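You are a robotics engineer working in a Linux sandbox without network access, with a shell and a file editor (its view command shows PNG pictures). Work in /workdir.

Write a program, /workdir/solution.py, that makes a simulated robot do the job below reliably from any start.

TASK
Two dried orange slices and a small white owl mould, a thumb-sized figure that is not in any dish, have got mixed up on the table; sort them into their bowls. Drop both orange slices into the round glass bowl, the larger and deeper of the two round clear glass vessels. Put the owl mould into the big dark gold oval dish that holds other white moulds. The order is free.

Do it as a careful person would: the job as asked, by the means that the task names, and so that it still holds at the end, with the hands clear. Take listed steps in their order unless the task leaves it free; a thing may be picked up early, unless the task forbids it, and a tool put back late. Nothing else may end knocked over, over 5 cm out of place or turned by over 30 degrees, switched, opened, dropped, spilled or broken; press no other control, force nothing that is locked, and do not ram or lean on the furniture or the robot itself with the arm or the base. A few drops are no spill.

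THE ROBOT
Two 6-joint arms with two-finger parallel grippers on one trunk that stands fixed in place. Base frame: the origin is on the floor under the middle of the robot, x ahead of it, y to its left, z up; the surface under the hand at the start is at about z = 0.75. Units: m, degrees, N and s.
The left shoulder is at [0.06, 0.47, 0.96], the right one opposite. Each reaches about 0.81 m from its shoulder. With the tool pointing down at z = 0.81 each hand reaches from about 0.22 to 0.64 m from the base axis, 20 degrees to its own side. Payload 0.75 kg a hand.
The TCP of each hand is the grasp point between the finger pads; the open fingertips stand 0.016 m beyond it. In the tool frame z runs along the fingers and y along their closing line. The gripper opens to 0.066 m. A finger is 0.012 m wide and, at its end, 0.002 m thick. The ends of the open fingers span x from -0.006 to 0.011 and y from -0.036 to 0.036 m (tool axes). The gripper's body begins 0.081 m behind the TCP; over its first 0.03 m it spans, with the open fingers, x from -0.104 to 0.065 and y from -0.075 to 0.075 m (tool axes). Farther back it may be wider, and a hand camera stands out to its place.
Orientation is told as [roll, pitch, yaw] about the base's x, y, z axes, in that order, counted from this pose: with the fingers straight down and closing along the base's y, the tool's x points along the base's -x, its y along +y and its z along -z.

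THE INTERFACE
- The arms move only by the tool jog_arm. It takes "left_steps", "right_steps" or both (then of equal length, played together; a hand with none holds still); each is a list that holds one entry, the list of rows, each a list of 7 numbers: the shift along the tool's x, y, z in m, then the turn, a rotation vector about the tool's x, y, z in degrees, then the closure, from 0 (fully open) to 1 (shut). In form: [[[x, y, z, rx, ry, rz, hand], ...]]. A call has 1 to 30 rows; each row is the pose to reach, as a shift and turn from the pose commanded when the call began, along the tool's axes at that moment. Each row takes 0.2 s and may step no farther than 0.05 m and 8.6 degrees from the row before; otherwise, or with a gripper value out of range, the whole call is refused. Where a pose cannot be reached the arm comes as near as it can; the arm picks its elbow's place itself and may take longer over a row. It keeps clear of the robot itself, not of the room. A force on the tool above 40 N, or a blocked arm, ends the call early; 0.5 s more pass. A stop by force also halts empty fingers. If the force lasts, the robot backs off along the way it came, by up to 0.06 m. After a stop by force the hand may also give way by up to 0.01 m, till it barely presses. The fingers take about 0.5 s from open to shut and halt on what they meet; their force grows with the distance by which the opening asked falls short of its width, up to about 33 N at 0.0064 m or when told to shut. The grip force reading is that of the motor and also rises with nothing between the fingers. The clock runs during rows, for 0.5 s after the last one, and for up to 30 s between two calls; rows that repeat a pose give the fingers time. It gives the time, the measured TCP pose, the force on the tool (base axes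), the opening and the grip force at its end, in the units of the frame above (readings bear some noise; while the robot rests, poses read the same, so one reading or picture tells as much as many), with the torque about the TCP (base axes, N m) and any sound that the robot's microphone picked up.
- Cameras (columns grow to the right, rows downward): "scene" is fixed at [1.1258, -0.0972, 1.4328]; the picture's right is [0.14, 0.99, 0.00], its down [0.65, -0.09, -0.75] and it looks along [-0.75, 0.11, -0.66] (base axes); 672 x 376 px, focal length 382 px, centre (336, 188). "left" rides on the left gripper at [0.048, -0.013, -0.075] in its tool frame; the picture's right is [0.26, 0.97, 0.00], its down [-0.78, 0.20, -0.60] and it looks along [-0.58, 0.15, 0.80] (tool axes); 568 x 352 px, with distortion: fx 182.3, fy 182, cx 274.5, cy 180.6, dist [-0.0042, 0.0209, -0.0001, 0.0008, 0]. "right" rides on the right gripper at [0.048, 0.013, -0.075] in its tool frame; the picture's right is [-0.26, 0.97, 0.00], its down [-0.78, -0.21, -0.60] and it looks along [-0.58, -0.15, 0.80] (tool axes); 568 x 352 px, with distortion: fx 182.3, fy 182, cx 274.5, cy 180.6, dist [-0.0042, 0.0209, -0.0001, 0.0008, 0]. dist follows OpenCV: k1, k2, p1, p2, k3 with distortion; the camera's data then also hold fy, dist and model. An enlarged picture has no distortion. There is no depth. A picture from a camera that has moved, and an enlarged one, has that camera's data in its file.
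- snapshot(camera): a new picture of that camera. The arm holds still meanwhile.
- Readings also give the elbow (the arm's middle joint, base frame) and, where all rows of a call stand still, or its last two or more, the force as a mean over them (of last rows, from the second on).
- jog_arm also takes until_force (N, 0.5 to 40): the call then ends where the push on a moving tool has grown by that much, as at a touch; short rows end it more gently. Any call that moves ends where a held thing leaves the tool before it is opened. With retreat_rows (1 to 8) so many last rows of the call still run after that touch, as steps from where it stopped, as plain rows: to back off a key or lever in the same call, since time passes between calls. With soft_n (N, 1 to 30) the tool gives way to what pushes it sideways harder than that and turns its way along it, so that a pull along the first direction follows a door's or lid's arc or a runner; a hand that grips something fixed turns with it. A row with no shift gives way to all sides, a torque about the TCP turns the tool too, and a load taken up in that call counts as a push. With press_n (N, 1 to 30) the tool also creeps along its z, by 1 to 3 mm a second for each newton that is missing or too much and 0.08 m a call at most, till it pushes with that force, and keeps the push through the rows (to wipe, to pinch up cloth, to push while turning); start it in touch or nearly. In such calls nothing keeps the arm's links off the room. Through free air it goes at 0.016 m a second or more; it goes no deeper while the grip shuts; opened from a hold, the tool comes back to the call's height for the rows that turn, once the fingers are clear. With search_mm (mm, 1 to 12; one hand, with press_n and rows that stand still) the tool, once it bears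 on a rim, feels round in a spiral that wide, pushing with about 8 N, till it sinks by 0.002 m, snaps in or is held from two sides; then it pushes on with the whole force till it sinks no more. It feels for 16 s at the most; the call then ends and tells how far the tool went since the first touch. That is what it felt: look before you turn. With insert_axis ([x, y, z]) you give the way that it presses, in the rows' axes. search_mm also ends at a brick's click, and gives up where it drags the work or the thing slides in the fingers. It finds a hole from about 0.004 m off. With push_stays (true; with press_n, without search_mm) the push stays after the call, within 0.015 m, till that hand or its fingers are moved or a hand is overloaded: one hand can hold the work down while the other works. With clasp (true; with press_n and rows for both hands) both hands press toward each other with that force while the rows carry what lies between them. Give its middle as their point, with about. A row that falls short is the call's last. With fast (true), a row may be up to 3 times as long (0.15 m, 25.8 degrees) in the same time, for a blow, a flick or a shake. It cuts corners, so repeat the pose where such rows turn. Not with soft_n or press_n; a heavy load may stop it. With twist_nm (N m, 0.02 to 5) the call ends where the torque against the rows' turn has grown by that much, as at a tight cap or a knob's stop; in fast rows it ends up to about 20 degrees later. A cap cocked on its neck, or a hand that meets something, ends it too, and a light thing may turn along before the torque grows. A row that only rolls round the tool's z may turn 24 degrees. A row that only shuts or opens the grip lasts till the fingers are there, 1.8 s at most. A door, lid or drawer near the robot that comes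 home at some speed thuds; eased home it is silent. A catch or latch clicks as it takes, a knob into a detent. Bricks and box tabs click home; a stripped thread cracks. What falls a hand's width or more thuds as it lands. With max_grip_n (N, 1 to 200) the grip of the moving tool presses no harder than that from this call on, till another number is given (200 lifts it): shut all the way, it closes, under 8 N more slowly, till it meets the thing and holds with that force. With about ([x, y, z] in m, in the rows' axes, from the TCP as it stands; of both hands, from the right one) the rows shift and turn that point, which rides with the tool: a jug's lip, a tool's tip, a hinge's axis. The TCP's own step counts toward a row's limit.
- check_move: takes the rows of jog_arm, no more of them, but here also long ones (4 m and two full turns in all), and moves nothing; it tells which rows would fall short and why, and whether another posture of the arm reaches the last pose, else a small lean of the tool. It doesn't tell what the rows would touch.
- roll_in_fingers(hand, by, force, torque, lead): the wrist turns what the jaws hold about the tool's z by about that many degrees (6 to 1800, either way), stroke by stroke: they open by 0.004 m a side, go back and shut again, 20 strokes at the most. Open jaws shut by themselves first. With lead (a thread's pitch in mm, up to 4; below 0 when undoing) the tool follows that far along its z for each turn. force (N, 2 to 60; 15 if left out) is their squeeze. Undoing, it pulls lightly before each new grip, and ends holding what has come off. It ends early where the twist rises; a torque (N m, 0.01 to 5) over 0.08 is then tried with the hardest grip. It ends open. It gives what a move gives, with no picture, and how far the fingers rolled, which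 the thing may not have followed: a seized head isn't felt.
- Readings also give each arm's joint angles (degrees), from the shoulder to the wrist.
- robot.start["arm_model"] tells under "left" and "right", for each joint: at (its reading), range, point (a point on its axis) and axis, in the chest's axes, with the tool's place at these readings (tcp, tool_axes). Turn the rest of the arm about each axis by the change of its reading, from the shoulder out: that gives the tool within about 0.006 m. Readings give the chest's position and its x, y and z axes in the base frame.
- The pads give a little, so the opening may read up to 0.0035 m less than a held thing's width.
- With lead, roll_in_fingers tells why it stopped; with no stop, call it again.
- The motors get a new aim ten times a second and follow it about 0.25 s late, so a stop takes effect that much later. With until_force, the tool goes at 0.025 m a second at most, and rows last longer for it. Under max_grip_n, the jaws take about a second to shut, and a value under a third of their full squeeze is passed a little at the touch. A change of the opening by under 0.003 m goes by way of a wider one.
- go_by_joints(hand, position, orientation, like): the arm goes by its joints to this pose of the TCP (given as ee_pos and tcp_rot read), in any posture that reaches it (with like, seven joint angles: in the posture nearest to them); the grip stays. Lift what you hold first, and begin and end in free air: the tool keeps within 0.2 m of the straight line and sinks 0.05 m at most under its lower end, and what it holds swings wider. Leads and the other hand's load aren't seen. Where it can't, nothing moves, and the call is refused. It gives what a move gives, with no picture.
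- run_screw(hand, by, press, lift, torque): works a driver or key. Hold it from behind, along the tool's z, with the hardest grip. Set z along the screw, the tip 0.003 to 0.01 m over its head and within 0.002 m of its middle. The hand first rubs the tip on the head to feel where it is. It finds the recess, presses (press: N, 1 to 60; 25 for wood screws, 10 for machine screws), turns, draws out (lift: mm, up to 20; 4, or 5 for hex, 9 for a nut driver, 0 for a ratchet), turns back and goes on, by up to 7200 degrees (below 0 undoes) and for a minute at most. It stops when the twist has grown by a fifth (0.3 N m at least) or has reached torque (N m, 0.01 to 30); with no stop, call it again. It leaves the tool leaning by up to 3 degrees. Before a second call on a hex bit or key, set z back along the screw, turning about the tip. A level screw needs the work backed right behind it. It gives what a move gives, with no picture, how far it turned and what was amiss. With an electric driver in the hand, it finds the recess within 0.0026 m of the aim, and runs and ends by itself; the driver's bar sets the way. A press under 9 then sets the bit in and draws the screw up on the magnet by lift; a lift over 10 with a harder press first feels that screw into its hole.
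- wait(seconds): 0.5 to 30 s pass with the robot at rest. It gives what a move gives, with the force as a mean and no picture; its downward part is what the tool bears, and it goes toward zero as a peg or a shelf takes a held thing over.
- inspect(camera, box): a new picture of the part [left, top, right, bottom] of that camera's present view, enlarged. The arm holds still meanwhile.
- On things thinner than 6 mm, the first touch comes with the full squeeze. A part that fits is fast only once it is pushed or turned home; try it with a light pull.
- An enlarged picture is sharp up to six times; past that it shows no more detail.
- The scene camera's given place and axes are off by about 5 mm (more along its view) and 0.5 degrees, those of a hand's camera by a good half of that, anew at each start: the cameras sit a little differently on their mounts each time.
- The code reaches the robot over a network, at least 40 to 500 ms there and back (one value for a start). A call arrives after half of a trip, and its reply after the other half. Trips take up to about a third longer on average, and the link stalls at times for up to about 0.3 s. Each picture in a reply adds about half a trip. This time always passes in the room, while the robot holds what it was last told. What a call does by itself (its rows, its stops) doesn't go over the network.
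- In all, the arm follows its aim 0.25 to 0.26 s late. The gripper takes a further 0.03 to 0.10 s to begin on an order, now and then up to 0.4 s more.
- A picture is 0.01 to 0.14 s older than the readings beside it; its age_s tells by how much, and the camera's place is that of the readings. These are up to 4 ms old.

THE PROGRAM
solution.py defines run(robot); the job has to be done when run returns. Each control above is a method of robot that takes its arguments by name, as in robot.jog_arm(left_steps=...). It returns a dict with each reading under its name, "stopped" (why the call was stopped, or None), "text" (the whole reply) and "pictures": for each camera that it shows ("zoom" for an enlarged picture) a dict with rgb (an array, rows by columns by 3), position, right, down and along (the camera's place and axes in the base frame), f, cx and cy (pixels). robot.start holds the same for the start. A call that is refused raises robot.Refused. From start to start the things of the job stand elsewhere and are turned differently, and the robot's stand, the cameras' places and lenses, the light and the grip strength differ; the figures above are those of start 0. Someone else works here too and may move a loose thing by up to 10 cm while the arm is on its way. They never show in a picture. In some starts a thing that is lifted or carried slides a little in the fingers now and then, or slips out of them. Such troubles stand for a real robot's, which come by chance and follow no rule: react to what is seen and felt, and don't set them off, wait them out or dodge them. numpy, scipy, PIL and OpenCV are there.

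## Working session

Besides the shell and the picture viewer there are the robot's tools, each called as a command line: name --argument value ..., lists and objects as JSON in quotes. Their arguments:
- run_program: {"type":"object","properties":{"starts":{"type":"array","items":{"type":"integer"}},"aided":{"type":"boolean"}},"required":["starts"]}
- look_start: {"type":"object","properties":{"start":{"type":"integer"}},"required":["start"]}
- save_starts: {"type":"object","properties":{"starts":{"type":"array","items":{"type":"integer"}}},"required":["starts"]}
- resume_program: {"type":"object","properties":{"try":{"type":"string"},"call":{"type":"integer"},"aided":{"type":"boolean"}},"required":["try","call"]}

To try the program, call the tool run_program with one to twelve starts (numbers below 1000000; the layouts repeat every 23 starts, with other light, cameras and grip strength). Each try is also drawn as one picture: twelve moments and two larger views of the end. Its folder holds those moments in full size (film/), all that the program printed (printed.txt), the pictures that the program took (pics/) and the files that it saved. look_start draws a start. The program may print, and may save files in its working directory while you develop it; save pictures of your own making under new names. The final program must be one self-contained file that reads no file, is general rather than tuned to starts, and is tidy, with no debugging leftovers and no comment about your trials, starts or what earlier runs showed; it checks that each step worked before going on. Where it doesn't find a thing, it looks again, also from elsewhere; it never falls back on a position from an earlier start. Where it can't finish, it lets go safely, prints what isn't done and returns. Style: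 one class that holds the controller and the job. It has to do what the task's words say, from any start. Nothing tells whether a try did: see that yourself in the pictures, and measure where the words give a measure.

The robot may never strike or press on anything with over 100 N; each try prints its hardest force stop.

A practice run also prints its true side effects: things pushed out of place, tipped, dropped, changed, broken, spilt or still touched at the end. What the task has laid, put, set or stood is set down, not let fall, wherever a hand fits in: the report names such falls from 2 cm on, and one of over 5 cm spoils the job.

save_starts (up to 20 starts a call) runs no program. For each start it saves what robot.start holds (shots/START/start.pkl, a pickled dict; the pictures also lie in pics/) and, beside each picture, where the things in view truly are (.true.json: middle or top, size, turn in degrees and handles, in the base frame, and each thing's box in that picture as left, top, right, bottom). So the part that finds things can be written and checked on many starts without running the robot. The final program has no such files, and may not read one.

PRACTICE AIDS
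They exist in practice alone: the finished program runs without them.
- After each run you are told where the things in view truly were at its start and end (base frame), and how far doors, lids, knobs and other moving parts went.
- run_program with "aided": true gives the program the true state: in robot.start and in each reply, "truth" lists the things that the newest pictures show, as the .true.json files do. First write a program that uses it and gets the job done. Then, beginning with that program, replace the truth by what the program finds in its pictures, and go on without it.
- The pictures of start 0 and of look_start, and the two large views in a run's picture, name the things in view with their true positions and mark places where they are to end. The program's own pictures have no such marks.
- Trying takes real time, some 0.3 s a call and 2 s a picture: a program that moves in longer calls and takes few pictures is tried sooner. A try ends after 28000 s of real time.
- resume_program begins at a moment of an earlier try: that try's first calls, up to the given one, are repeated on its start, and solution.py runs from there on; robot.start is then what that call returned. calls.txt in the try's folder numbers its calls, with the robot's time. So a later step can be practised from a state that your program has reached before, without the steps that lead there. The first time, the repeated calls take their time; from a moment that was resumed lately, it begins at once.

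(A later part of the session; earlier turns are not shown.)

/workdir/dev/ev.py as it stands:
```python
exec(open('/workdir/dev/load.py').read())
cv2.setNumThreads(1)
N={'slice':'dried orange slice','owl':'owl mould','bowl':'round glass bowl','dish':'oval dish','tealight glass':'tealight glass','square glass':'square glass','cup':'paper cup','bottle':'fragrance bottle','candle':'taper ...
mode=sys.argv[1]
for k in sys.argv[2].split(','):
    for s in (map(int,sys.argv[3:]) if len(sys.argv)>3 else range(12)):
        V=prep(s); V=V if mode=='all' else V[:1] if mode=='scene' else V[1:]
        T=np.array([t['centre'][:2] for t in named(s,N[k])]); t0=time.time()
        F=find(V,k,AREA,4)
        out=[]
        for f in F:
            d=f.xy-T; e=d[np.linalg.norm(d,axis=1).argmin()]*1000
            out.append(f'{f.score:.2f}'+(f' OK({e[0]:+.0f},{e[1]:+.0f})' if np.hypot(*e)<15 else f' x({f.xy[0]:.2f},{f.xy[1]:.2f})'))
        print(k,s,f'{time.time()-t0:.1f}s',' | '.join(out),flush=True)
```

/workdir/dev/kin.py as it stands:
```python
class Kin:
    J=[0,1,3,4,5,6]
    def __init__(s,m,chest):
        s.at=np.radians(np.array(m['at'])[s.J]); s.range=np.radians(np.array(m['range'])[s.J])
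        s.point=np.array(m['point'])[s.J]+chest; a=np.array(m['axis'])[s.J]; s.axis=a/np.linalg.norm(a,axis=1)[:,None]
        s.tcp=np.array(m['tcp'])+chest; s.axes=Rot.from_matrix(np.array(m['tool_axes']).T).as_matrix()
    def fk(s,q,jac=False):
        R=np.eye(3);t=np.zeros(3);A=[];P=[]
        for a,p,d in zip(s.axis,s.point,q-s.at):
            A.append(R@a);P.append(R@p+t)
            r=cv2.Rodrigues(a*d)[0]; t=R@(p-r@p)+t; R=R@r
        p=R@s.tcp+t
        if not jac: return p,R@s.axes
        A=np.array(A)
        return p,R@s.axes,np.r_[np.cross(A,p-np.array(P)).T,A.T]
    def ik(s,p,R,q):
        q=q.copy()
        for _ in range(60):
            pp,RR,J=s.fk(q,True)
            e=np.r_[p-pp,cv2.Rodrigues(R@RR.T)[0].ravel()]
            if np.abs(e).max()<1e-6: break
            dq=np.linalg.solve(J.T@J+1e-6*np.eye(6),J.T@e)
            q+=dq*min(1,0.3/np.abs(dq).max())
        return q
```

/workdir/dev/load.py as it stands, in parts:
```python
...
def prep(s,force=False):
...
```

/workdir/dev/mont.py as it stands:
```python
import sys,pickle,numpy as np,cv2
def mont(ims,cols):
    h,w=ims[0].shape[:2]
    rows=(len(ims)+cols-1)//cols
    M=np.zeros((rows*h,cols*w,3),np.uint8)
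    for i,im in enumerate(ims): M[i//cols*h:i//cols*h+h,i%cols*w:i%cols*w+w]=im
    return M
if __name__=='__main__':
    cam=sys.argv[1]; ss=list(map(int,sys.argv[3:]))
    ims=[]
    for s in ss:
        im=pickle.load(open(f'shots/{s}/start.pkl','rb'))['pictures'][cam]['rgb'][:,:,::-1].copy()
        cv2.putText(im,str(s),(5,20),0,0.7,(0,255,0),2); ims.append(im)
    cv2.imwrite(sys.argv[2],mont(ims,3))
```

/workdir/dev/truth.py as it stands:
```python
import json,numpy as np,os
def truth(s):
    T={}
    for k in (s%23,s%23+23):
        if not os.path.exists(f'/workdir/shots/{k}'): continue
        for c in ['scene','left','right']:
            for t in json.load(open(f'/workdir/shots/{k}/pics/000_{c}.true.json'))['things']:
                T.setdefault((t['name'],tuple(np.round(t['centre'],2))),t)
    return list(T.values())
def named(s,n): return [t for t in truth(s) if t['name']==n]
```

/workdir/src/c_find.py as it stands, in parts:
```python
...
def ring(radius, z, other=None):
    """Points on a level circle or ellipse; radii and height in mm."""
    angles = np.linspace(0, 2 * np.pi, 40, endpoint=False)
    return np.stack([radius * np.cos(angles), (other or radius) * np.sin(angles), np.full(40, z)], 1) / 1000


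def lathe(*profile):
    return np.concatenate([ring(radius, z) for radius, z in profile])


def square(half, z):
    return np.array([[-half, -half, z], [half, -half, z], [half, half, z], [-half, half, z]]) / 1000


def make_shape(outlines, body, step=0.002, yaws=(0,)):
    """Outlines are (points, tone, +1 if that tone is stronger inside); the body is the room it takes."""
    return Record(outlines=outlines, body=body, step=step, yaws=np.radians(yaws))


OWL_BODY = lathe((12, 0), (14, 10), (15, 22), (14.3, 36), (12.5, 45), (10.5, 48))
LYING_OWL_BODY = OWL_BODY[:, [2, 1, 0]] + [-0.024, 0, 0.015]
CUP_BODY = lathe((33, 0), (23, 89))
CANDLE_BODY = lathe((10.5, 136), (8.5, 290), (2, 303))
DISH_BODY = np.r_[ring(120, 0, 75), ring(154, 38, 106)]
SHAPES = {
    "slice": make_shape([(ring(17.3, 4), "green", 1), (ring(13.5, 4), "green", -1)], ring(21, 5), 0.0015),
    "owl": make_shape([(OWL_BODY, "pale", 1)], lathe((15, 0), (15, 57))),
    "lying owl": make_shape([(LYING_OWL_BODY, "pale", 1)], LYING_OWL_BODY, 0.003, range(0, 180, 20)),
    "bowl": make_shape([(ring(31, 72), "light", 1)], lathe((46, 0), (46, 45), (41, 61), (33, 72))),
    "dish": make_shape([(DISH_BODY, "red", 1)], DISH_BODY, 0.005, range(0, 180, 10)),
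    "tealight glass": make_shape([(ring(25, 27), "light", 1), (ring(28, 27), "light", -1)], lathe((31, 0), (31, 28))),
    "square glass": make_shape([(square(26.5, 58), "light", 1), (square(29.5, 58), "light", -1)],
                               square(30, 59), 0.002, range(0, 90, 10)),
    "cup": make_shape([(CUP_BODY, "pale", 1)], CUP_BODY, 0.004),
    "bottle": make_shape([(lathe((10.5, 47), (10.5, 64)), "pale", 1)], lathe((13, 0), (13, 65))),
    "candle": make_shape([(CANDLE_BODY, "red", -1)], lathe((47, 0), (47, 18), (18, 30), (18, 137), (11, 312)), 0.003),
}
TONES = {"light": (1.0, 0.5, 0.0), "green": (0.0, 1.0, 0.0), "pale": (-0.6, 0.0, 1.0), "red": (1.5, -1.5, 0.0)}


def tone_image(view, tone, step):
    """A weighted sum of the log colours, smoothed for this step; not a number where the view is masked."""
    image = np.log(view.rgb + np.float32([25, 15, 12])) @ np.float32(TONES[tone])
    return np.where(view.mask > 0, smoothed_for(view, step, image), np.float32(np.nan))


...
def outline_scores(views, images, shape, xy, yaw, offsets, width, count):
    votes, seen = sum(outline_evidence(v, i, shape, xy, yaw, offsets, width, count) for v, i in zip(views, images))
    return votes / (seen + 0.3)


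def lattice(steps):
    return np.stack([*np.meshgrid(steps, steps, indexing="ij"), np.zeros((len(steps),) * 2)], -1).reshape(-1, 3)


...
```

```bash
cd /workdir && sed -i "s/T=np.array(\[t\['centre'\]\[:2\] for t in named(s,N\[k\])\])/T=np.array([t['centre'][:2] for t in named(s,N[k])]+[[9,9]])/; s/'taper candle'/'candlestick'/" dev/ev.py && python3 dev/ev.py all candle,'tealight glass',dish > /tmp/e2.txt 2>&1; sleep 1; tail -n +6 /tmp/e1.txt; cat /tmp/e2.txt
```

```text
slice 5 9.0s 0.86 OK(-3,-2) | 0.69 OK(-4,+1) | 0.27 x(0.81,0.29) | 0.25 x(0.42,0.13)
slice 6 9.0s 0.86 OK(-1,+3) | 0.67 OK(-1,+6) | 0.33 x(0.86,0.33) | 0.31 x(0.87,0.29)
slice 7 7.7s 0.84 OK(+2,-1) | 0.59 OK(+2,+1) | 0.30 x(0.77,0.19) | 0.22 x(0.76,-0.52)
slice 8 9.1s 0.84 OK(-0,+4) | 0.61 OK(-1,+4) | 0.23 x(0.76,0.22) | 0.23 x(0.69,0.08)
slice 9 8.3s 0.84 OK(+2,+0) | 0.71 OK(+1,+1) | 0.36 x(0.77,0.27) | 0.29 x(0.86,0.17)
slice 10 7.1s 0.86 OK(+1,-1) | 0.74 OK(+0,+1) | 0.28 x(0.72,0.25) | 0.25 x(0.70,0.26)
slice 11 10.9s 0.82 OK(+2,-3) | 0.73 OK(+2,-1) | 0.33 x(0.65,0.26) | 0.33 x(0.69,0.26)
owl 0 3.0s 0.72 OK(+1,-1) | 0.69 x(0.73,0.16) | 0.40 x(0.68,0.11) | 0.35 x(0.87,0.23)
owl 1 2.6s 0.70 OK(+0,+2) | 0.68 x(0.61,0.35) | 0.44 x(0.60,0.30) | 0.40 x(0.59,0.31)
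owl 2 2.5s 0.71 OK(-0,-4) | 0.69 x(0.68,0.11) | 0.45 x(0.64,0.06) | 0.40 x(0.64,0.08)
owl 3 3.0s 0.72 OK(+2,-4) | 0.72 x(0.73,0.21) | 0.49 x(0.68,0.16) | 0.39 x(0.81,0.07)
owl 4 3.2s 0.77 OK(-2,-3) | 0.61 x(0.62,0.16) | 0.39 x(0.74,0.16) | 0.35 x(0.59,0.11)
owl 5 2.6s 0.75 OK(-3,-5) | 0.64 x(0.67,0.21) | 0.40 x(0.62,0.16) | 0.36 x(0.67,0.36)
owl 6 2.9s 0.70 OK(-3,+2) | 0.55 x(0.72,0.21) | 0.37 x(0.86,0.11) | 0.36 x(0.86,0.30)
owl 7 3.4s 0.65 OK(+2,-2) | 0.43 x(0.68,0.16) | 0.42 x(0.73,0.21) | 0.39 x(0.71,0.20)
owl 8 3.9s 0.66 OK(-1,+2) | 0.59 x(0.77,0.21) | 0.37 x(0.72,0.18) | 0.37 x(0.32,0.00)
owl 9 4.2s 0.66 OK(+2,-2) | 0.49 x(0.73,0.16) | 0.48 x(0.69,0.13) | 0.42 x(0.72,0.35)
owl 10 3.6s 0.73 OK(+2,-4) | 0.56 x(0.69,0.13) | 0.44 x(0.73,0.16) | 0.42 x(0.71,0.34)
owl 11 3.2s 0.60 OK(+3,-4) | 0.50 x(0.68,0.16) | 0.47 x(0.64,0.13) | 0.38 x(0.67,0.34)
bowl 0 3.7s 0.40 x(0.70,0.04) | 0.38 x(0.62,0.51) | 0.37 x(0.76,0.15) | 0.33 x(0.89,0.15)
bowl 1 2.7s 0.38 x(0.78,0.29) | 0.37 x(0.70,0.45) | 0.36 OK(-1,+3) | 0.35 x(0.27,-0.37)
bowl 2 3.1s 0.33 x(0.63,0.01) | 0.32 x(0.83,0.21) | 0.31 x(0.68,-0.08) | 0.28 x(0.65,-0.15)
bowl 3 2.7s 0.39 x(0.68,0.11) | 0.28 x(0.69,0.35) | 0.28 x(0.72,0.03) | 0.26 x(0.82,0.05)
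bowl 4 2.0s 0.40 x(0.57,0.01) | 0.36 x(0.64,0.12) | 0.33 x(0.72,0.02) | 0.32 x(0.77,0.19)
bowl 5 3.2s 0.51 x(0.83,0.26) | 0.42 x(0.62,0.08) | 0.31 x(0.68,0.32) | 0.29 x(0.43,0.14)
bowl 6 2.7s 0.55 x(0.88,0.25) | 0.35 x(0.73,0.32) | 0.29 x(0.68,0.08) | 0.29 x(0.48,0.14)
bowl 7 2.1s 0.47 x(0.70,0.14) | 0.29 x(0.65,0.06) | 0.28 x(0.65,0.04) | 0.27 x(0.75,0.19)
bowl 8 2.7s 0.30 x(0.68,0.19) | 0.28 x(0.54,0.15) | 0.28 x(0.83,0.18) | 0.27 x(0.80,0.17)
bowl 9 2.6s 0.34 x(0.81,0.09) | 0.33 x(0.85,0.20) | 0.32 x(0.62,-0.00) | 0.32 x(0.68,0.33)
bowl 10 2.3s 0.34 x(0.63,-0.00) | 0.32 x(0.80,0.14) | 0.31 x(0.68,0.09) | 0.30 x(0.68,0.32)
bowl 11 2.8s 0.37 x(0.59,-0.01) | 0.34 x(0.64,0.32) | 0.30 x(0.64,0.41) | 0.29 x(0.44,0.09)
candle 0 1.9s 0.66 OK(+2,+1) | 0.48 x(0.70,-0.11) | 0.41 x(0.78,-0.11) | 0.36 x(0.60,-0.10)
candle 1 1.8s 0.70 x(0.76,0.11) | 0.49 x(0.72,0.15) | 0.43 x(0.78,0.08) | 0.41 x(0.80,0.06)
candle 2 1.4s 0.66 x(0.61,-0.15) | 0.40 x(0.84,0.02) | 0.39 x(0.86,0.02) | 0.38 x(0.77,0.08)
candle 3 1.6s 0.64 x(0.67,-0.05) | 0.45 x(0.86,0.11) | 0.39 x(0.86,0.08) | 0.32 x(0.81,0.17)
candle 4 1.5s 0.77 OK(-3,-3) | 0.56 x(0.55,-0.09) | 0.40 x(0.71,-0.19) | 0.38 x(0.53,-0.04)
candle 5 1.1s 0.72 OK(-3,-2) | 0.41 x(0.65,-0.09) | 0.39 x(0.59,-0.04) | 0.35 x(0.67,0.31)
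candle 6 1.3s 0.67 x(0.66,-0.05) | 0.56 x(0.65,-0.04) | 0.46 x(0.69,-0.08) | 0.39 x(0.58,0.02)
candle 7 1.0s 0.49 x(0.67,-0.05) | 0.36 x(0.87,0.28) | 0.31 x(0.64,0.25) | 0.31 x(0.66,0.11)
candle 8 1.1s 0.32 x(0.64,0.19) | 0.28 x(0.34,0.44) | 0.27 x(0.60,-0.13) | 0.23 x(0.49,0.36)
candle 9 1.4s 0.37 x(0.75,0.29) | 0.33 x(0.54,0.18) | 0.33 x(0.70,0.32) | 0.32 x(0.69,-0.01)
candle 10 1.0s 0.48 x(0.71,0.29) | 0.39 x(0.74,0.04) | 0.35 x(0.77,0.23) | 0.34 x(0.76,0.09)
candle 11 1.2s 0.41 x(0.71,0.20) | 0.39 x(0.74,0.22) | 0.38 x(0.69,0.29) | 0.37 x(0.74,0.10)
tealight glass 0 6.1s 0.46 OK(-1,+3) | 0.23 x(0.16,0.25) | 0.19 x(0.67,0.51) | 0.19 x(0.87,0.15)
tealight glass 1 4.6s 0.23 x(0.18,0.37) | 0.21 x(0.28,-0.43) | 0.21 x(0.27,0.52) | 0.17 x(0.21,0.44)
tealight glass 2 4.1s 0.55 OK(+0,-3) | 0.37 x(0.82,0.22) | 0.23 x(0.82,0.07) | 0.23 x(0.82,0.10)
tealight glass 3 5.6s 0.56 OK(+2,-0) | 0.23 x(0.82,0.11) | 0.23 x(0.16,0.10) | 0.18 x(0.16,0.16)
tealight glass 4 6.6s 0.51 x(0.40,-0.34) | 0.23 x(0.63,0.15) | 0.22 x(0.29,0.49) | 0.20 x(0.78,0.22)
tealight glass 5 5.5s 0.51 OK(-4,+2) | 0.36 x(0.68,-0.51) | 0.33 x(0.82,0.36) | 0.18 x(0.84,0.31)
tealight glass 6 5.9s 0.53 OK(-1,+7) | 0.29 x(0.88,0.28) | 0.17 x(0.76,-0.03) | 0.17 x(0.25,0.51)
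tealight glass 7 5.6s 0.51 OK(+2,+3) | 0.20 x(0.72,0.15) | 0.20 x(0.17,-0.33) | 0.20 x(0.79,0.17)
tealight glass 8 6.6s 0.35 OK(-3,+7) | 0.20 x(0.70,0.45) | 0.19 x(0.35,-0.42) | 0.19 x(0.32,-0.43)
tealight glass 9 6.3s 0.54 OK(+1,+2) | 0.39 x(0.76,-0.56) | 0.23 x(0.81,0.07) | 0.19 x(0.72,0.16)
tealight glass 10 6.7s 0.38 OK(-2,+3) | 0.35 x(0.76,-0.55) | 0.29 x(0.80,0.12) | 0.24 x(0.78,0.14)
tealight glass 11 5.9s 0.52 x(0.46,-0.34) | 0.40 x(0.71,-0.56) | 0.21 x(0.77,0.07) | 0.18 x(0.73,0.10)
dish 0 18.8s 0.62 OK(-5,-1) | 0.36 x(0.71,0.19) | 0.26 x(0.71,0.10) | 0.24 x(0.92,0.22)
dish 1 15.8s 0.51 OK(-3,+5) | 0.30 x(0.71,0.46) | 0.26 x(0.40,0.55) | 0.25 x(0.14,0.48)
dish 2 20.6s 0.76 OK(-2,+1) | 0.43 x(0.65,0.14) | 0.32 x(0.27,0.50) | 0.28 x(0.33,0.51)
dish 3 21.4s 0.68 OK(+3,-1) | 0.38 x(0.73,0.23) | 0.26 x(0.85,0.23) | 0.25 x(0.17,-0.50)
dish 4 21.6s 0.48 OK(+2,+1) | 0.34 x(0.61,0.17) | 0.33 x(0.33,0.56) | 0.27 x(0.91,0.01)
dish 5 18.0s 0.61 OK(-6,-1) | 0.37 x(0.65,0.24) | 0.34 x(0.62,0.12) | 0.26 x(0.13,0.36)
dish 6 17.3s 0.61 OK(-2,+1) | 0.34 x(0.67,0.14) | 0.34 x(0.72,0.22) | 0.29 x(0.87,0.24)
dish 7 19.2s 0.61 OK(+0,+2) | 0.40 x(0.73,0.24) | 0.37 x(0.68,0.12) | 0.22 x(0.80,0.10)
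dish 8 16.2s 0.65 OK(-7,+6) | 0.29 x(0.90,0.26) | 0.28 x(0.73,0.13) | 0.27 x(0.77,0.24)
dish 9 24.0s 0.65 OK(+0,+1) | 0.41 x(0.70,0.19) | 0.36 x(0.67,0.09) | 0.25 x(0.83,0.24)
dish 10 19.0s 0.63 OK(-2,-3) | 0.39 x(0.69,0.18) | 0.35 x(0.67,0.08) | 0.32 x(0.37,0.56)
dish 11 16.8s 0.70 OK(+0,-3) | 0.40 x(0.65,0.17) | 0.33 x(0.63,0.08) | 0.28 x(0.66,0.11)
```

```bash
cd /workdir && cat > dev/fit.py <<'E'
exec(open('/workdir/dev/load.py').read())
cv2.setNumThreads(1)
D={s:prep(s) for s in range(12)}
C={}
def sc(name,outl,width,blur,sel=slice(None),starts=range(12),yaw=None,reach=7,dx=(0,0)):
    sh=make_shape(outl,None); out=[]
    for s in starts:
        V=D[s][sel]; T=named(s,name)
        if not T: continue
        im=[]
        for v in V:
            d={}
            for _,t,_ in outl:
                k=(id(v),TONES[t],blur)
                if k not in C: C[k]=tone_image(v,t,blur)
                d[t]=C[k]
            im.append(d)
        off=lattice(np.arange(-reach,reach+0.1,0.7)/1000)
        out.append(outline_scores(V,im,sh,T[0]['centre'][:2],np.radians(T[0]['yaw']) if yaw else 0,off,width,80).max())
    return np.array(out)
E
cat > dev/t3.py <<'E'
exec(open('/workdir/dev/fit.py').read())
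B='round glass bowl'
for sel,nm in((slice(0,1),'scene'),(slice(1,None),'hand')):
  print(nm)
  for z in (68,70,72):
    print(z,[round(sc(B,[(ring(r,z),'light',1)],0.0009,0.001,sel).mean(),2) for r in (28,29,30,31,32,33,34,35)])
  for z in (68,70,72):
    print('neg',z,[round(sc(B,[(ring(r,z),'light',-1)],0.0009,0.001,sel).mean(),2) for r in (30,31,32,33,34,35,36)])
  def sph(R,zc): return lathe(*[(np.sqrt(R*R-(z-zc)**2),z) for z in np.linspace(max(0,zc-R+1),70,12)])
  for tone in('light','pale','red'):
   for sg in(1,-1):
    for zc in(37,40):
      print(tone,sg,zc,[round(sc(B,[(sph(R,zc),tone,sg)],0.0009,0.001,sel).mean(),2) for R in (42,43,44,45,46,47)])
E
python3 dev/t3.py | sed 's/np.float64//g; s/np.float32//g'
```

```text
scene
68 [(0.39), (0.46), (0.51), (0.37), (0.38), (0.37), (0.35), (0.3)]
70 [(0.39), (0.46), (0.5), (0.37), (0.37), (0.34), (0.33), (0.29)]
72 [(0.39), (0.47), (0.47), (0.33), (0.35), (0.34), (0.3), (0.28)]
neg 68 [(0.21), (0.2), (0.34), (0.33), (0.32), (0.34), (0.35)]
neg 70 [(0.22), (0.2), (0.34), (0.33), (0.32), (0.34), (0.34)]
neg 72 [(0.22), (0.21), (0.35), (0.33), (0.31), (0.33), (0.33)]
light 1 37 [(0.38), (0.36), (0.29), (0.21), (0.18), (0.16)]
light 1 40 [(0.39), (0.34), (0.28), (0.18), (0.18), (0.17)]
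light -1 37 [(0.23), (0.26), (0.3), (0.42), (0.47), (0.39)]
light -1 40 [(0.29), (0.29), (0.31), (0.41), (0.46), (0.37)]
pale 1 37 [(0.33), (0.38), (0.39), (0.37), (0.31), (0.27)]
pale 1 40 [(0.34), (0.37), (0.39), (0.33), (0.32), (0.29)]
pale -1 37 [(0.22), (0.2), (0.2), (0.26), (0.26), (0.25)]
pale -1 40 [(0.26), (0.22), (0.2), (0.26), (0.25), (0.21)]
red 1 37 [(0.19), (0.19), (0.19), (0.22), (0.24), (0.23)]
red 1 40 [(0.23), (0.21), (0.19), (0.22), (0.24), (0.21)]
red -1 37 [(0.28), (0.33), (0.36), (0.32), (0.26), (0.22)]
red -1 40 [(0.29), (0.33), (0.36), (0.29), (0.26), (0.23)]
hand
68 [(0.3), (0.37), (0.46), (0.33), (0.28), (0.26), (0.19), (0.16)]
70 [(0.31), (0.4), (0.56), (0.32), (0.27), (0.23), (0.17), (0.16)]
72 [(0.33), (0.4), (0.59), (0.3), (0.25), (0.21), (0.17), (0.15)]
neg 68 [(0.21), (0.2), (0.34), (0.38), (0.32), (0.32), (0.32)]
neg 70 [(0.21), (0.2), (0.39), (0.4), (0.34), (0.32), (0.31)]
neg 72 [(0.21), (0.22), (0.42), (0.41), (0.34), (0.32), (0.29)]
light 1 37 [(0.22), (0.22), (0.23), (0.22), (0.23), (0.27)]
light 1 40 [(0.2), (0.19), (0.2), (0.21), (0.24), (0.27)]
light -1 37 [(0.32), (0.28), (0.29), (0.29), (0.21), (0.18)]
light -1 40 [(0.33), (0.34), (0.31), (0.28), (0.23), (0.21)]
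pale 1 37 [(0.28), (0.3), (0.36), (0.36), (0.39), (0.41)]
pale 1 40 [(0.27), (0.28), (0.33), (0.35), (0.4), (0.4)]
pale -1 37 [(0.27), (0.22), (0.18), (0.19), (0.14), (0.13)]
pale -1 40 [(0.28), (0.26), (0.18), (0.16), (0.15), (0.14)]
red 1 37 [(0.21), (0.17), (0.14), (0.15), (0.1), (0.1)]
red 1 40 [(0.22), (0.2), (0.15), (0.13), (0.12), (0.11)]
red -1 37 [(0.22), (0.24), (0.28), (0.28), (0.31), (0.32)]
red -1 40 [(0.2), (0.22), (0.26), (0.27), (0.31), (0.3)]
```

```bash
cd /workdir && cat > dev/t3.py <<'E'
exec(open('/workdir/dev/fit.py').read())
def f(a): return f'{a.mean():.2f}/{a.min():.2f}'
# candle positions from the candlestick/candle truth of the twin start, where known
import truth as TT
for s in range(23): print(s,[(t['name'],t['centre']) for t in truth(s) if 'candle' in t['name'] and 'wick' not in t['name']][:2],[t['yaw'] for t in named(s,'square glass')])
O='owl mould'
prof=[[12,0],[14,10],[15,22],[14.3,36],[12.5,45],[10.5,48]]
def ev(p): return sc(O,[(lathe(*p),'pale',1)],0.0011,0.0012,reach=6).mean()
best=ev(prof); print(best)
for it in range(2):
  for i in range(6):
    for j,d in((0,.6),(0,-.6),(1,1),(1,-1)):
        if j==1 and i<4: continue
        while True:
            p=[list(q) for q in prof]; p[i][j]+=d; e=ev(p)
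            if e>best+1e-4: best,prof=e,p
            else: break
  print(best,np.round(prof,1).tolist())
E
python3 dev/t3.py
```

```text
0 [('taper candle', [0.663, -0.103, 0.962]), ('candlestick', [0.663, -0.103, 0.818])] [-93.0]
1 [] [-48.0]
2 [('taper candle', [0.613, -0.153, 0.962])] [-93.0]
3 [('taper candle', [0.663, -0.053, 0.962])] [-93.0]
4 [('taper candle', [0.563, -0.103, 0.962]), ('candlestick', [0.563, -0.103, 0.818])] [-93.0]
5 [('taper candle', [0.613, -0.053, 0.962]), ('candlestick', [0.613, -0.053, 0.818])] [-93.0]
6 [('taper candle', [0.663, -0.053, 0.962])] [-93.0]
7 [('taper candle', [0.663, -0.053, 0.962])] [-93.0]
8 [('taper candle', [0.713, -0.053, 0.962]), ('candlestick', [0.713, -0.053, 0.818])] [-93.0]
9 [('taper candle', [0.663, -0.103, 0.962])] [-93.0]
10 [('taper candle', [0.663, -0.103, 0.962])] [-93.0]
11 [('taper candle', [0.613, -0.103, 0.962])] [-93.0]
12 [('taper candle', [0.663, -0.103, 0.962]), ('candlestick', [0.663, -0.103, 0.818])] [-93.0]
13 [('taper candle', [0.613, -0.103, 0.962])] [-93.0]
14 [('taper candle', [0.613, -0.103, 0.962]), ('candlestick', [0.613, -0.103, 0.818])] [-93.0]
15 [('taper candle', [0.663, -0.103, 0.962])] [-93.0]
16 [('taper candle', [0.663, -0.103, 0.962]), ('candlestick', [0.663, -0.103, 0.818])] [-93.0]
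17 [('taper candle', [0.663, -0.103, 0.962])] [-93.0]
18 [('taper candle', [0.663, -0.103, 0.962])] [-93.0]
19 [('taper candle', [0.613, -0.103, 0.962]), ('candlestick', [0.613, -0.103, 0.818])] [-93.0]
20 [('taper candle', [0.613, -0.103, 0.962]), ('candlestick', [0.613, -0.103, 0.818])] [-93.0]
21 [('taper candle', [0.663, -0.103, 0.962])] [-93.0]
22 [('taper candle', [0.663, -0.103, 0.962])] [-93.0]
0.6963165339450205
0.8438601933222637 [[14.4, 0.0], [14.0, 10.0], [16.2, 22.0], [14.9, 36.0], [13.1, 46.0], [10.5, 48.0]]
0.8452834041225499 [[13.8, 0.0], [14.0, 10.0], [16.2, 22.0], [14.9, 36.0], [13.1, 46.0], [10.5, 48.0]]
```

```bash
cd /workdir && sed -i "s/'candlestick'/'taper candle'/" dev/ev.py && python3 - <<'E'
import re
p='/workdir/src/c_find.py'; s=open(p).read()
s=s.replace("lathe((12, 0), (14, 10), (15, 22), (14.3, 36), (12.5, 45), (10.5, 48))","lathe((13.5, 0), (15.3, 12), (16, 23), (14.9, 36), (13, 46), (10.5, 48))")
open(p,'w').write(s)
E
cat > dev/t3.py <<'E'
exec(open('/workdir/dev/fit.py').read())
def f(a): return f'{a.mean():.2f}/{a.min():.2f}'
S=slice(0,1)
for t in [(1.5,-1.5,0),(2,-1.5,0),(2,-1,0),(1,0,0),(3,-3,0),(3,-2.5,0),(3,-2,-0.5),(4,-4,0),(4,-3.5,0),(4,-4.5,0.7),(4,-5,1.5),(4,-4.5,1.2)]:
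    TONES['t']=t
    print(t,f(sc('taper candle',[(CANDLE_BODY,'t',-1)],0.0017,0.0018,S)))
TONES['t']=(3,-2.5,0)
for r0,r1,z1 in((10.5,8.5,290),(10,8,290),(10.5,9.5,290),(10,7,290),(10.5,8.5,282),(11,9,290)):
    print(r0,r1,z1,f(sc('taper candle',[(lathe((r0,136),(r1,z1),(2,303)),'t',-1)],0.0017,0.0018,S)))
for r,z in((45,6),(46,6),(47,6),(46,10),(46,14)):
    print('base',r,z,f(sc('taper candle',[(lathe((r,1),(r,z)),'pale',1)],0.0017,0.0018,S)))
for a in(25.5,26.5,27.5,28.5): print('sq',a,f(sc('square glass',[(square(a,58),'light',1)],0.001,0.001,yaw=1)),f(sc('square glass',[(square(a+2,58),'light',-1)],0.001,0.001,yaw=1)))
for a in(23,24,25,26,27): print('tl',a,f(sc('tealight glass',[(ring(a,27),'light',1)],0.001,0.001)),f(sc('tealight glass',[(ring(a+2,27),'light',-1)],0.001,0.001)))
for a,b in((154,106),(153,105),(152,104),(155,107)): print('dish',a,b,[f(sc('oval dish',[(np.r_[ring(c,0,d),ring(a,z,b)],'red',1)],0.0027,0.003,S,yaw=1)) for c,d,z in((120,75,38),(130,85,38),(140,92,38),(130,85,35),(130,85,40))])
E
python3 dev/t3.py
```

```text
(1.5, -1.5, 0) 0.53/0.11
(2, -1.5, 0) 0.68/0.25
(2, -1, 0) 0.73/0.56
(1, 0, 0) 0.50/0.11
(3, -3, 0) 0.61/0.19
(3, -2.5, 0) 0.67/0.22
(3, -2, -0.5) 0.67/0.21
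(4, -4, 0) 0.63/0.23
(4, -3.5, 0) 0.67/0.23
(4, -4.5, 0.7) 0.64/0.23
(4, -5, 1.5) 0.69/0.25
(4, -4.5, 1.2) 0.71/0.31
10.5 8.5 290 0.67/0.22
10 8 290 0.67/0.22
10.5 9.5 290 0.66/0.22
10 7 290 0.66/0.21
10.5 8.5 282 0.67/0.22
11 9 290 0.67/0.23
base 45 6 0.57/0.39
base 46 6 0.51/0.31
base 47 6 0.37/0.26
base 46 10 0.41/0.25
base 46 14 0.35/0.23
sq 25.5 0.41/0.33 0.31/0.22
sq 26.5 0.56/0.42 0.27/0.18
sq 27.5 0.48/0.31 0.55/0.38
sq 28.5 0.20/0.13 0.50/0.42
tl 23 0.52/0.37 0.18/0.09
tl 24 0.67/0.38 0.44/0.11
tl 25 0.44/0.33 0.66/0.50
tl 26 0.14/0.08 0.52/0.46
tl 27 0.14/0.09 0.41/0.38
dish 154 106 ['0.65/0.55', '0.66/0.57', '0.60/0.38', '0.67/0.57', '0.65/0.58']
dish 153 105 ['0.66/0.50', '0.67/0.54', '0.61/0.39', '0.67/0.51', '0.67/0.55']
dish 152 104 ['0.63/0.45', '0.64/0.45', '0.59/0.42', '0.63/0.48', '0.64/0.45']
dish 155 107 ['0.62/0.52', '0.62/0.54', '0.57/0.39', '0.63/0.55', '0.60/0.53']
```

```bash
cd /workdir && python3 - <<'E'
p='/workdir/src/c_find.py'; s=open(p).read()
a=s.index('CUP_BODY = '); b=s.index('def tone_image')
s=s[:a]+'''CUP_BODY = lathe((33, 0), (23, 89))
DISH_BODY = np.r_[ring(128, 0, 83), ring(153.5, 38, 105.5)]
BOWL_BELLY = lathe(*[(np.sqrt(45 ** 2 - (z - 38) ** 2), z) for z in range(0, 71, 7)])
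SHAPES = {
    "slice": make_shape([(ring(17.3, 4), "green", 1), (ring(13.5, 4), "green", -1)], ring(21, 5), 0.002),
    "owl": make_shape([(OWL_BODY, "pale", 1)], lathe((15, 0), (15, 57))),
    "lying owl": make_shape([(LYING_OWL_BODY, "pale", 1)], LYING_OWL_BODY, 0.003, range(0, 180, 20)),
    "bowl": make_shape([(ring(29.6, 72), "light", 1), (ring(31.7, 72), "light", -1), (BOWL_BELLY, "pale", 1)],
                       lathe((46, 0), (46, 45), (41, 61), (33, 72)), 0.0015),
    "dish": make_shape([(DISH_BODY, "red", 1)], DISH_BODY, 0.006, range(0, 180, 15)),
    "tealight glass": make_shape([(ring(24, 27), "light", 1), (ring(27, 27), "light", -1)], lathe((31, 0), (31, 28))),
    "square glass": make_shape([(square(26.7, 58), "light", 1), (square(30, 58), "light", -1)],
                               square(30, 59), 0.002, range(0, 90, 10)),
    "cup": make_shape([(CUP_BODY, "pale", 1)], CUP_BODY, 0.004),
    "bottle": make_shape([(lathe((10.5, 47), (10.5, 64)), "pale", 1)], lathe((13, 0), (13, 65))),
    "candle": make_shape([(lathe((10.5, 136), (9, 290), (2, 303)), "olive", 1), (lathe((44.5, 1), (44.5, 6)), "pale", 1)],
                         lathe((47, 0), (47, 18), (18, 30), (18, 137), (11, 312)), 0.003),
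}
TONES = {"light": (1.0, 0.5, 0.0), "green": (0.0, 1.0, 0.0), "pale": (-0.6, 0.0, 1.0), "red": (1.5, -1.5, 0.0),
         "olive": (-2.0, 1.0, 0.0)}


'''+s[b:]
open(p,'w').write(s)
E
(python3 dev/ev.py scene bowl,candle,dish,slice,owl > /tmp/e1.txt 2>&1 &); python3 dev/ev.py all bowl > /tmp/e2.txt 2>&1;  python3 dev/ev.py hand bowl >> /tmp/e2.txt 2>&1; sleep 1; cut -c1-90 /tmp/e1.txt /tmp/e2.txt
```

```text
bowl 0 4.1s 0.32 OK(-0,+2) | 0.14 x(0.88,0.15) | 0.14 x(0.89,0.18) | 0.12 x(0.88,0.23)
bowl 1 3.3s 0.39 OK(-2,+3) | 0.18 x(0.70,0.45) | 0.15 x(0.67,0.47) | 0.13 x(0.70,0.51)
bowl 2 4.0s 0.34 OK(-1,-3) | 0.14 x(0.44,0.04) | 0.14 x(0.46,0.04) | 0.14 x(0.83,0.20)
bowl 3 3.6s 0.42 OK(+2,-1) | 0.16 x(0.82,0.17) | 0.15 x(0.82,0.06) | 0.14 x(0.51,0.15)
bowl 4 3.2s 0.41 OK(-4,-1) | 0.16 x(0.42,0.06) | 0.16 x(0.78,0.17) | 0.15 x(0.79,0.22)
bowl 5 3.8s 0.50 OK(-3,+0) | 0.15 x(0.82,0.27) | 0.14 x(0.82,0.32) | 0.14 x(0.84,0.30)
bowl 6 3.3s 0.43 OK(-1,+5) | 0.23 x(0.88,0.25) | 0.17 x(0.88,0.31) | 0.14 x(0.53,0.12)
bowl 7 3.4s 0.36 OK(+3,+2) | 0.13 x(0.52,0.17) | 0.12 x(0.82,0.18) | 0.12 x(0.48,0.15)
bowl 8 3.3s 0.35 OK(-1,+9) | 0.14 x(0.75,-0.31) | 0.13 x(0.35,-0.34) | 0.13 x(0.54,0.14)
bowl 9 3.2s 0.32 OK(+1,+1) | 0.20 x(0.75,-0.51) | 0.16 x(0.87,0.19) | 0.14 x(0.67,0.07)
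bowl 10 3.4s 0.24 OK(+2,+4) | 0.16 x(0.81,0.14) | 0.16 x(0.81,0.08) | 0.13 x(0.82,0.12)
bowl 11 3.5s 0.35 OK(+2,-2) | 0.17 x(0.45,0.10) | 0.15 x(0.47,0.15) | 0.14 x(0.63,0.06)
candle 0 0.7s 0.55 OK(-1,-1) | 0.32 x(0.62,-0.10) | 0.29 x(0.71,-0.10) | 0.21 x(0.41,0.01)
candle 1 0.9s 0.67 x(0.75,0.11) | 0.30 x(0.73,0.49) | 0.28 x(0.57,-0.19) | 0.27 x(0.52,0.5
candle 2 0.7s 0.62 OK(-0,-2) | 0.19 x(0.39,-0.05) | 0.19 x(0.70,0.28) | 0.19 x(0.22,0.02)
candle 3 0.8s 0.58 OK(+2,-2) | 0.22 x(0.75,0.39) | 0.21 x(0.83,0.04) | 0.20 x(0.77,0.41)
candle 4 0.8s 0.66 OK(-3,-3) | 0.29 x(0.55,-0.08) | 0.28 x(0.57,-0.13) | 0.26 x(0.83,0.17)
candle 5 0.8s 0.63 OK(-3,-1) | 0.30 x(0.83,0.32) | 0.26 x(0.65,-0.09) | 0.25 x(0.90,0.23)
candle 6 0.8s 0.61 OK(-1,+4) | 0.32 x(0.88,0.32) | 0.26 x(0.87,0.23) | 0.25 x(0.77,0.39)
candle 7 0.7s 0.56 OK(-1,-2) | 0.35 x(0.71,-0.01) | 0.30 x(0.63,-0.09) | 0.27 x(0.73,0.02)
candle 8 0.6s 0.41 OK(-3,+2) | 0.28 x(0.24,0.45) | 0.27 x(0.79,0.41) | 0.25 x(0.65,0.12)
candle 9 0.8s 0.60 OK(+2,-1) | 0.29 x(0.60,0.26) | 0.27 x(0.66,-0.14) | 0.26 x(0.74,0.24)
candle 10 0.8s 0.60 OK(-2,-3) | 0.32 x(0.70,0.30) | 0.27 x(0.65,-0.14) | 0.26 x(0.68,-0.05
candle 11 0.8s 0.59 OK(+1,-3) | 0.29 x(0.59,-0.14) | 0.26 x(0.64,-0.05) | 0.22 x(0.66,-0.0
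dish 0 1.4s 0.72 OK(-2,-1) | 0.33 x(0.87,0.21) | 0.29 x(0.65,0.18) | 0.27 x(0.72,0.18)
dish 1 1.6s 0.59 OK(+2,+1) | 0.30 x(0.41,0.56) | 0.29 x(0.69,0.39) | 0.28 x(0.61,0.34)
dish 2 1.4s 0.74 OK(-2,-1) | 0.34 x(0.27,0.50) | 0.34 x(0.13,0.27) | 0.33 x(0.66,0.14)
dish 3 1.4s 0.75 OK(+1,-2) | 0.33 x(0.72,0.22) | 0.30 x(0.18,0.33) | 0.27 x(0.43,-0.02)
dish 4 1.3s 0.52 OK(-1,+2) | 0.39 x(0.62,0.16) | 0.31 x(0.34,0.58) | 0.30 x(0.26,-0.02)
dish 5 1.4s 0.73 OK(-6,-0) | 0.32 x(0.56,0.23) | 0.31 x(0.58,0.13) | 0.26 x(0.69,0.51)
dish 6 1.5s 0.70 OK(-2,+3) | 0.37 x(0.60,0.18) | 0.32 x(0.72,0.22) | 0.31 x(0.87,0.24)
dish 7 1.3s 0.68 OK(-1,-0) | 0.30 x(0.74,0.23) | 0.26 x(0.47,-0.02) | 0.26 x(0.80,0.08)
dish 8 1.3s 0.70 OK(-1,+4) | 0.32 x(0.66,0.17) | 0.31 x(0.89,0.27) | 0.29 x(0.84,0.25)
dish 9 1.2s 0.71 OK(+1,+0) | 0.26 x(0.75,0.18) | 0.25 x(0.14,0.40) | 0.23 x(0.86,0.18)
dish 10 1.3s 0.69 OK(-1,-3) | 0.33 x(0.35,0.55) | 0.28 x(0.74,0.17) | 0.24 x(0.45,-0.13)
dish 11 1.5s 0.67 OK(+1,-3) | 0.32 x(0.66,0.18) | 0.30 x(0.57,0.08) | 0.23 x(0.40,-0.13)
slice 0 2.2s 0.64 OK(+0,-1) | 0.55 OK(+1,-0) | 0.33 x(0.50,0.07) | 0.25 x(0.86,0.14)
slice 1 1.5s 0.75 OK(-2,+2) | 0.60 OK(-2,+3) | 0.33 x(0.66,0.51) | 0.25 x(0.50,0.38)
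slice 2 2.1s 0.74 OK(-1,-2) | 0.67 OK(-1,-1) | 0.26 x(0.81,0.24) | 0.25 x(0.81,0.13)
slice 3 1.4s 0.75 OK(+2,-1) | 0.61 OK(+3,-2) | 0.25 x(0.58,0.24) | 0.25 x(0.51,0.14)
slice 4 1.2s 0.67 OK(-3,-1) | 0.66 OK(-3,-1) | 0.39 x(0.40,0.07) | 0.30 x(0.54,0.47)
slice 5 1.2s 0.75 OK(-3,-2) | 0.56 OK(-3,+0) | 0.29 x(0.63,0.15) | 0.26 x(0.69,0.20)
slice 6 1.3s 0.76 OK(-2,+4) | 0.62 OK(-0,+5) | 0.34 x(0.86,0.33) | 0.33 x(0.87,0.29)
slice 7 1.3s 0.76 OK(+2,-1) | 0.60 OK(+3,+1) | 0.31 x(0.50,0.12) | 0.29 x(0.77,0.19)
slice 8 1.8s 0.69 OK(-1,+4) | 0.52 OK(-1,+5) | 0.36 x(0.79,-0.26) | 0.28 x(0.70,0.01)
slice 9 1.4s 0.74 OK(+3,+0) | 0.65 OK(+1,+1) | 0.31 x(0.86,0.17) | 0.26 x(0.72,-0.03)
slice 10 1.5s 0.75 OK(+1,-1) | 0.66 OK(+1,+1) | 0.28 x(0.51,0.10) | 0.23 x(0.71,-0.03)
slice 11 1.4s 0.75 OK(+2,-3) | 0.72 OK(+2,-1) | 0.25 x(0.52,0.10) | 0.25 x(0.72,0.10)
owl 0 0.8s 0.64 OK(+0,+0) | 0.60 x(0.73,0.16) | 0.44 x(0.37,-0.11) | 0.41 x(0.50,0.07)
owl 1 0.9s 0.76 OK(-2,+2) | 0.63 x(0.61,0.35) | 0.52 x(0.56,0.33) | 0.45 x(0.74,0.32)
owl 2 0.8s 0.69 OK(-1,-2) | 0.63 x(0.68,0.11) | 0.44 x(0.64,0.06) | 0.41 x(0.64,0.08)
owl 3 0.8s 0.76 OK(+1,-2) | 0.68 x(0.73,0.21) | 0.43 x(0.81,0.12) | 0.41 x(0.68,0.16)
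owl 4 0.8s 0.76 OK(-3,-2) | 0.60 x(0.62,0.16) | 0.58 x(0.47,0.11) | 0.49 x(0.52,-0.01)
owl 5 0.7s 0.75 OK(-3,-2) | 0.67 x(0.67,0.21) | 0.48 x(0.63,0.15) | 0.42 x(0.59,-0.04)
owl 6 0.7s 0.66 x(0.72,0.21) | 0.64 OK(-1,+2) | 0.45 x(0.69,0.15) | 0.44 x(0.86,0.30)
owl 7 0.8s 0.67 OK(+0,-1) | 0.44 x(0.73,0.21) | 0.43 x(0.66,0.13) | 0.41 x(0.68,0.11)
owl 8 0.8s 0.61 OK(-2,+2) | 0.51 x(0.77,0.22) | 0.42 x(0.72,0.18) | 0.35 x(0.70,0.14)
owl 9 0.8s 0.69 OK(+3,+1) | 0.52 x(0.73,0.16) | 0.50 x(0.69,0.13) | 0.43 x(0.69,-0.09)
owl 10 0.7s 0.73 OK(+1,-3) | 0.53 x(0.69,-0.10) | 0.53 x(0.73,0.16) | 0.52 x(0.69,0.13)
owl 11 0.7s 0.66 OK(+2,-2) | 0.49 x(0.65,-0.10) | 0.47 x(0.68,0.16) | 0.47 x(0.64,0.13)
bowl 0 12.8s 0.31 OK(-0,+2) | 0.14 x(0.88,0.15) | 0.14 x(0.89,0.18) | 0.12 x(0.88,0.23)
bowl 1 11.2s 0.29 OK(-1,+3) | 0.16 x(0.70,0.45) | 0.15 x(0.67,0.47) | 0.14 x(0.70,0.48)
bowl 2 10.3s 0.24 OK(-1,-3) | 0.15 x(0.60,0.01) | 0.14 x(0.83,0.20) | 0.13 x(0.46,0.03)
bowl 3 11.3s 0.36 OK(+2,-1) | 0.16 x(0.82,0.17) | 0.15 x(0.82,0.06) | 0.14 x(0.85,0.29)
bowl 4 10.4s 0.24 OK(-3,-1) | 0.16 x(0.78,0.17) | 0.15 x(0.79,0.22) | 0.13 x(0.82,0.16)
bowl 5 11.0s 0.43 OK(-3,+0) | 0.15 x(0.82,0.27) | 0.14 x(0.82,0.32) | 0.14 x(0.84,0.30)
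bowl 6 12.9s 0.44 OK(-1,+6) | 0.23 x(0.88,0.25) | 0.17 x(0.88,0.31) | 0.13 x(0.86,0.25)
bowl 7 12.2s 0.39 OK(+3,+2) | 0.12 x(0.82,0.18) | 0.12 x(0.75,0.06) | 0.10 x(0.82,0.16)
bowl 8 11.3s 0.35 OK(-1,+7) | 0.11 x(0.70,-0.06) | 0.11 x(0.70,0.12) | 0.10 x(0.14,-0.36)
bowl 9 12.5s 0.38 OK(+1,+1) | 0.20 x(0.75,-0.51) | 0.18 x(0.78,0.27) | 0.16 x(0.87,0.19)
bowl 10 11.1s 0.16 x(0.81,0.14) | 0.16 x(0.81,0.08) | 0.13 x(0.82,0.12) | 0.13 x(0.67,0.06
bowl 11 10.7s 0.35 OK(+2,-2) | 0.13 x(0.67,0.13) | 0.13 x(0.63,0.08) | 0.12 x(0.60,0.06)
bowl 0 8.2s 0.28 OK(-0,+1) | 0.16 x(0.65,-0.11) | 0.15 x(0.64,0.04) | 0.15 x(0.70,0.08)
bowl 1 6.1s 0.25 OK(-1,+5) | 0.21 x(0.75,0.34) | 0.17 x(0.69,0.45) | 0.16 x(0.62,0.31)
bowl 2 7.6s 0.23 x(0.60,0.01) | 0.21 x(0.55,-0.04) | 0.18 x(0.56,0.04) | 0.18 x(0.60,-0.16
bowl 3 8.6s 0.29 OK(+3,-1) | 0.19 x(0.66,0.11) | 0.18 x(0.58,0.01) | 0.17 x(0.58,-0.01)
bowl 4 8.4s 0.27 OK(-2,-2) | 0.21 x(0.55,0.07) | 0.19 x(0.60,0.13) | 0.16 x(0.48,-0.05)
bowl 5 7.7s 0.33 OK(-3,+1) | 0.17 x(0.60,0.11) | 0.16 x(0.66,0.16) | 0.12 x(0.59,-0.05)
bowl 6 7.1s 0.41 OK(-1,+6) | 0.19 x(0.71,0.17) | 0.17 x(0.72,0.04) | 0.17 x(0.65,-0.06)
bowl 7 6.4s 0.37 OK(+3,+2) | 0.19 x(0.66,0.11) | 0.18 x(0.69,0.18) | 0.17 x(0.60,0.00)
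bowl 8 7.5s 0.45 OK(-1,+7) | 0.16 x(0.69,-0.06) | 0.13 x(0.30,0.02) | 0.11 x(0.31,-0.09)
bowl 9 6.8s 0.35 OK(+1,+1) | 0.16 x(0.70,0.12) | 0.15 x(0.71,0.14) | 0.15 x(0.73,0.13)
bowl 10 5.1s 0.16 x(0.66,0.08) | 0.14 x(0.69,0.13) | 0.13 x(0.68,0.10) | 0.13 x(0.72,0.11)
bowl 11 6.7s 0.31 OK(+2,-2) | 0.17 x(0.55,-0.03) | 0.16 x(0.60,0.06) | 0.15 x(0.60,0.03)
```

```bash
cd /workdir && cat > dev/t4.py <<'E'
import pickle,numpy as np,cv2,glob
from scipy.spatial.transform import Rotation as Rot
np.set_printoptions(precision=2,suppress=True,linewidth=200)
exec(open('dev/kin.py').read())
st=pickle.load(open('shots/0/start.pkl','rb'))
print({k:np.array(v).round(3).tolist() for k,v in st['arm_model']['right'].items()})
R=[];E=[]
for s in range(12):
    st=pickle.load(open(f'shots/{s}/start.pkl','rb')); L=pickle.load(open(f'runs/007_start{s}/log.pkl','rb'))
    K={h:Kin(st['arm_model'][h],np.array(st['chest position'])) for h in('left','right')}
    for e in L:
        if e['tag']=='view':
            h=e['cam']; p,_=K[h].fk(np.radians(np.array(e['state'][h+'_joint angles'])[Kin.J])); E.append((p-e['state'][h+'_ee_pos'])*1000)
    for h,q0,q,qc,qm,up,dn in L[-1]['fr']:
        p,_=K[h].fk(qm); r=np.hypot(*(p-K[h].point[1])[:2]); R.append([s,h=='left',r,*np.degrees(qc-qm),*(up*1-dn*1)])
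R=np.array(R,float); print('fk-read',np.mean(E,0),np.std(E,0),np.abs(E).max(0))
for j in range(6):
    for d in(1,-1):
        m=R[:,9+j]==d; A=np.c_[np.ones(m.sum()),R[m,2]-0.45]; c=np.linalg.lstsq(A,R[m,3+j],rcond=None)[0]
        print(j,d,m.sum(),'fit',c,'res',(R[m,3+j]-A@c).std().round(2),'range',R[m,3+j].min().round(2),R[m,3+j].max().round(2),'r',R[m,2].min().round(2),R[m,2].max().round(2))
print(R[R[:,10]==-1][:,[0,1,2,4]][:40].T)
E
python3 dev/t4.py; grep -h "err" runs/006_start0/printed.txt | head -30
```

```text
left  6.9 None err [-0.7  0.2  0.4] [ 0.17 -0.21  0.17 -0.13 -0.19  0.02] off [-0.32  0.11 -1.17  0.11 -0.11  0.23] [-1  1 -1  0 -1  1]
left  8.7 None err [-0.9  1.5 -0.6] [-0.12 -0.55  0.88  0.18 -0.57 -0.18] off [-0.03  0.45 -1.88 -0.08  0.92  0.03] [-1  1 -1  0  1 -1]
left  11.2 None err [-0.9  0.8  0.7] [ 0.13 -0.35  0.48 -0.13 -0.26 -0.03] off [ 0.09  0.25 -1.48  0.02  0.61  0.28] [ 1  1 -1  0  1  1]
left  14.2 None err [0.4 0.3 3.5] [-0.18 -0.44 -0.37  0.09  0.07 -0.04] off [ 0.4  -1.76  0.47  0.01  0.28 -0.11] [ 1 -1  1  0  1 -1]
right  16.7 None err [0.4 0.  1.7] [-0.06 -0.23 -0.12 -0.03  0.01 -0.31] off [-0.09  0.13 -0.88 -0.12 -0.31  0.56] [-1  1 -1 -1 -1  1]
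right  18.5 None err [ 1.1 -1.  -1.2] [-0.14  0.14  0.09 -0.22 -0.08  0.  ] off [-0.01 -0.24 -1.09  0.08  0.43 -0.15] [-1  1 -1  0  1 -1]
right  20.9 None err [-1.7 -1.8 -1.7] [ 0.02 -0.7   1.46  0.07 -0.6  -0.04] off [ 0.2   0.6  -2.46  0.06  0.95  0.29] [ 1  1 -1  0  1  1]
right  23.9 None err [-1.2 -2.4  4.1] [ 0.1  -1.26  0.14 -0.11  0.07  0.25] off [ 0.12 -0.94 -0.04 -0.01  0.28 -0.4 ] [ 1 -1  1  0  1 -1]Traceback (most recent call last):
  File "/workdir/dev/t4.py", line 6, in <module>
    print({k:np.array(v).round(3).tolist() for k,v in st['arm_model']['right'].items()})
             ~~~~~~~~~~~~~~~~~^^^
numpy._core._exceptions._UFuncOutputCastingError: Cannot cast ufunc 'multiply' output from dtype('float64') to dtype('bool') with casting rule 'same_kind'
```

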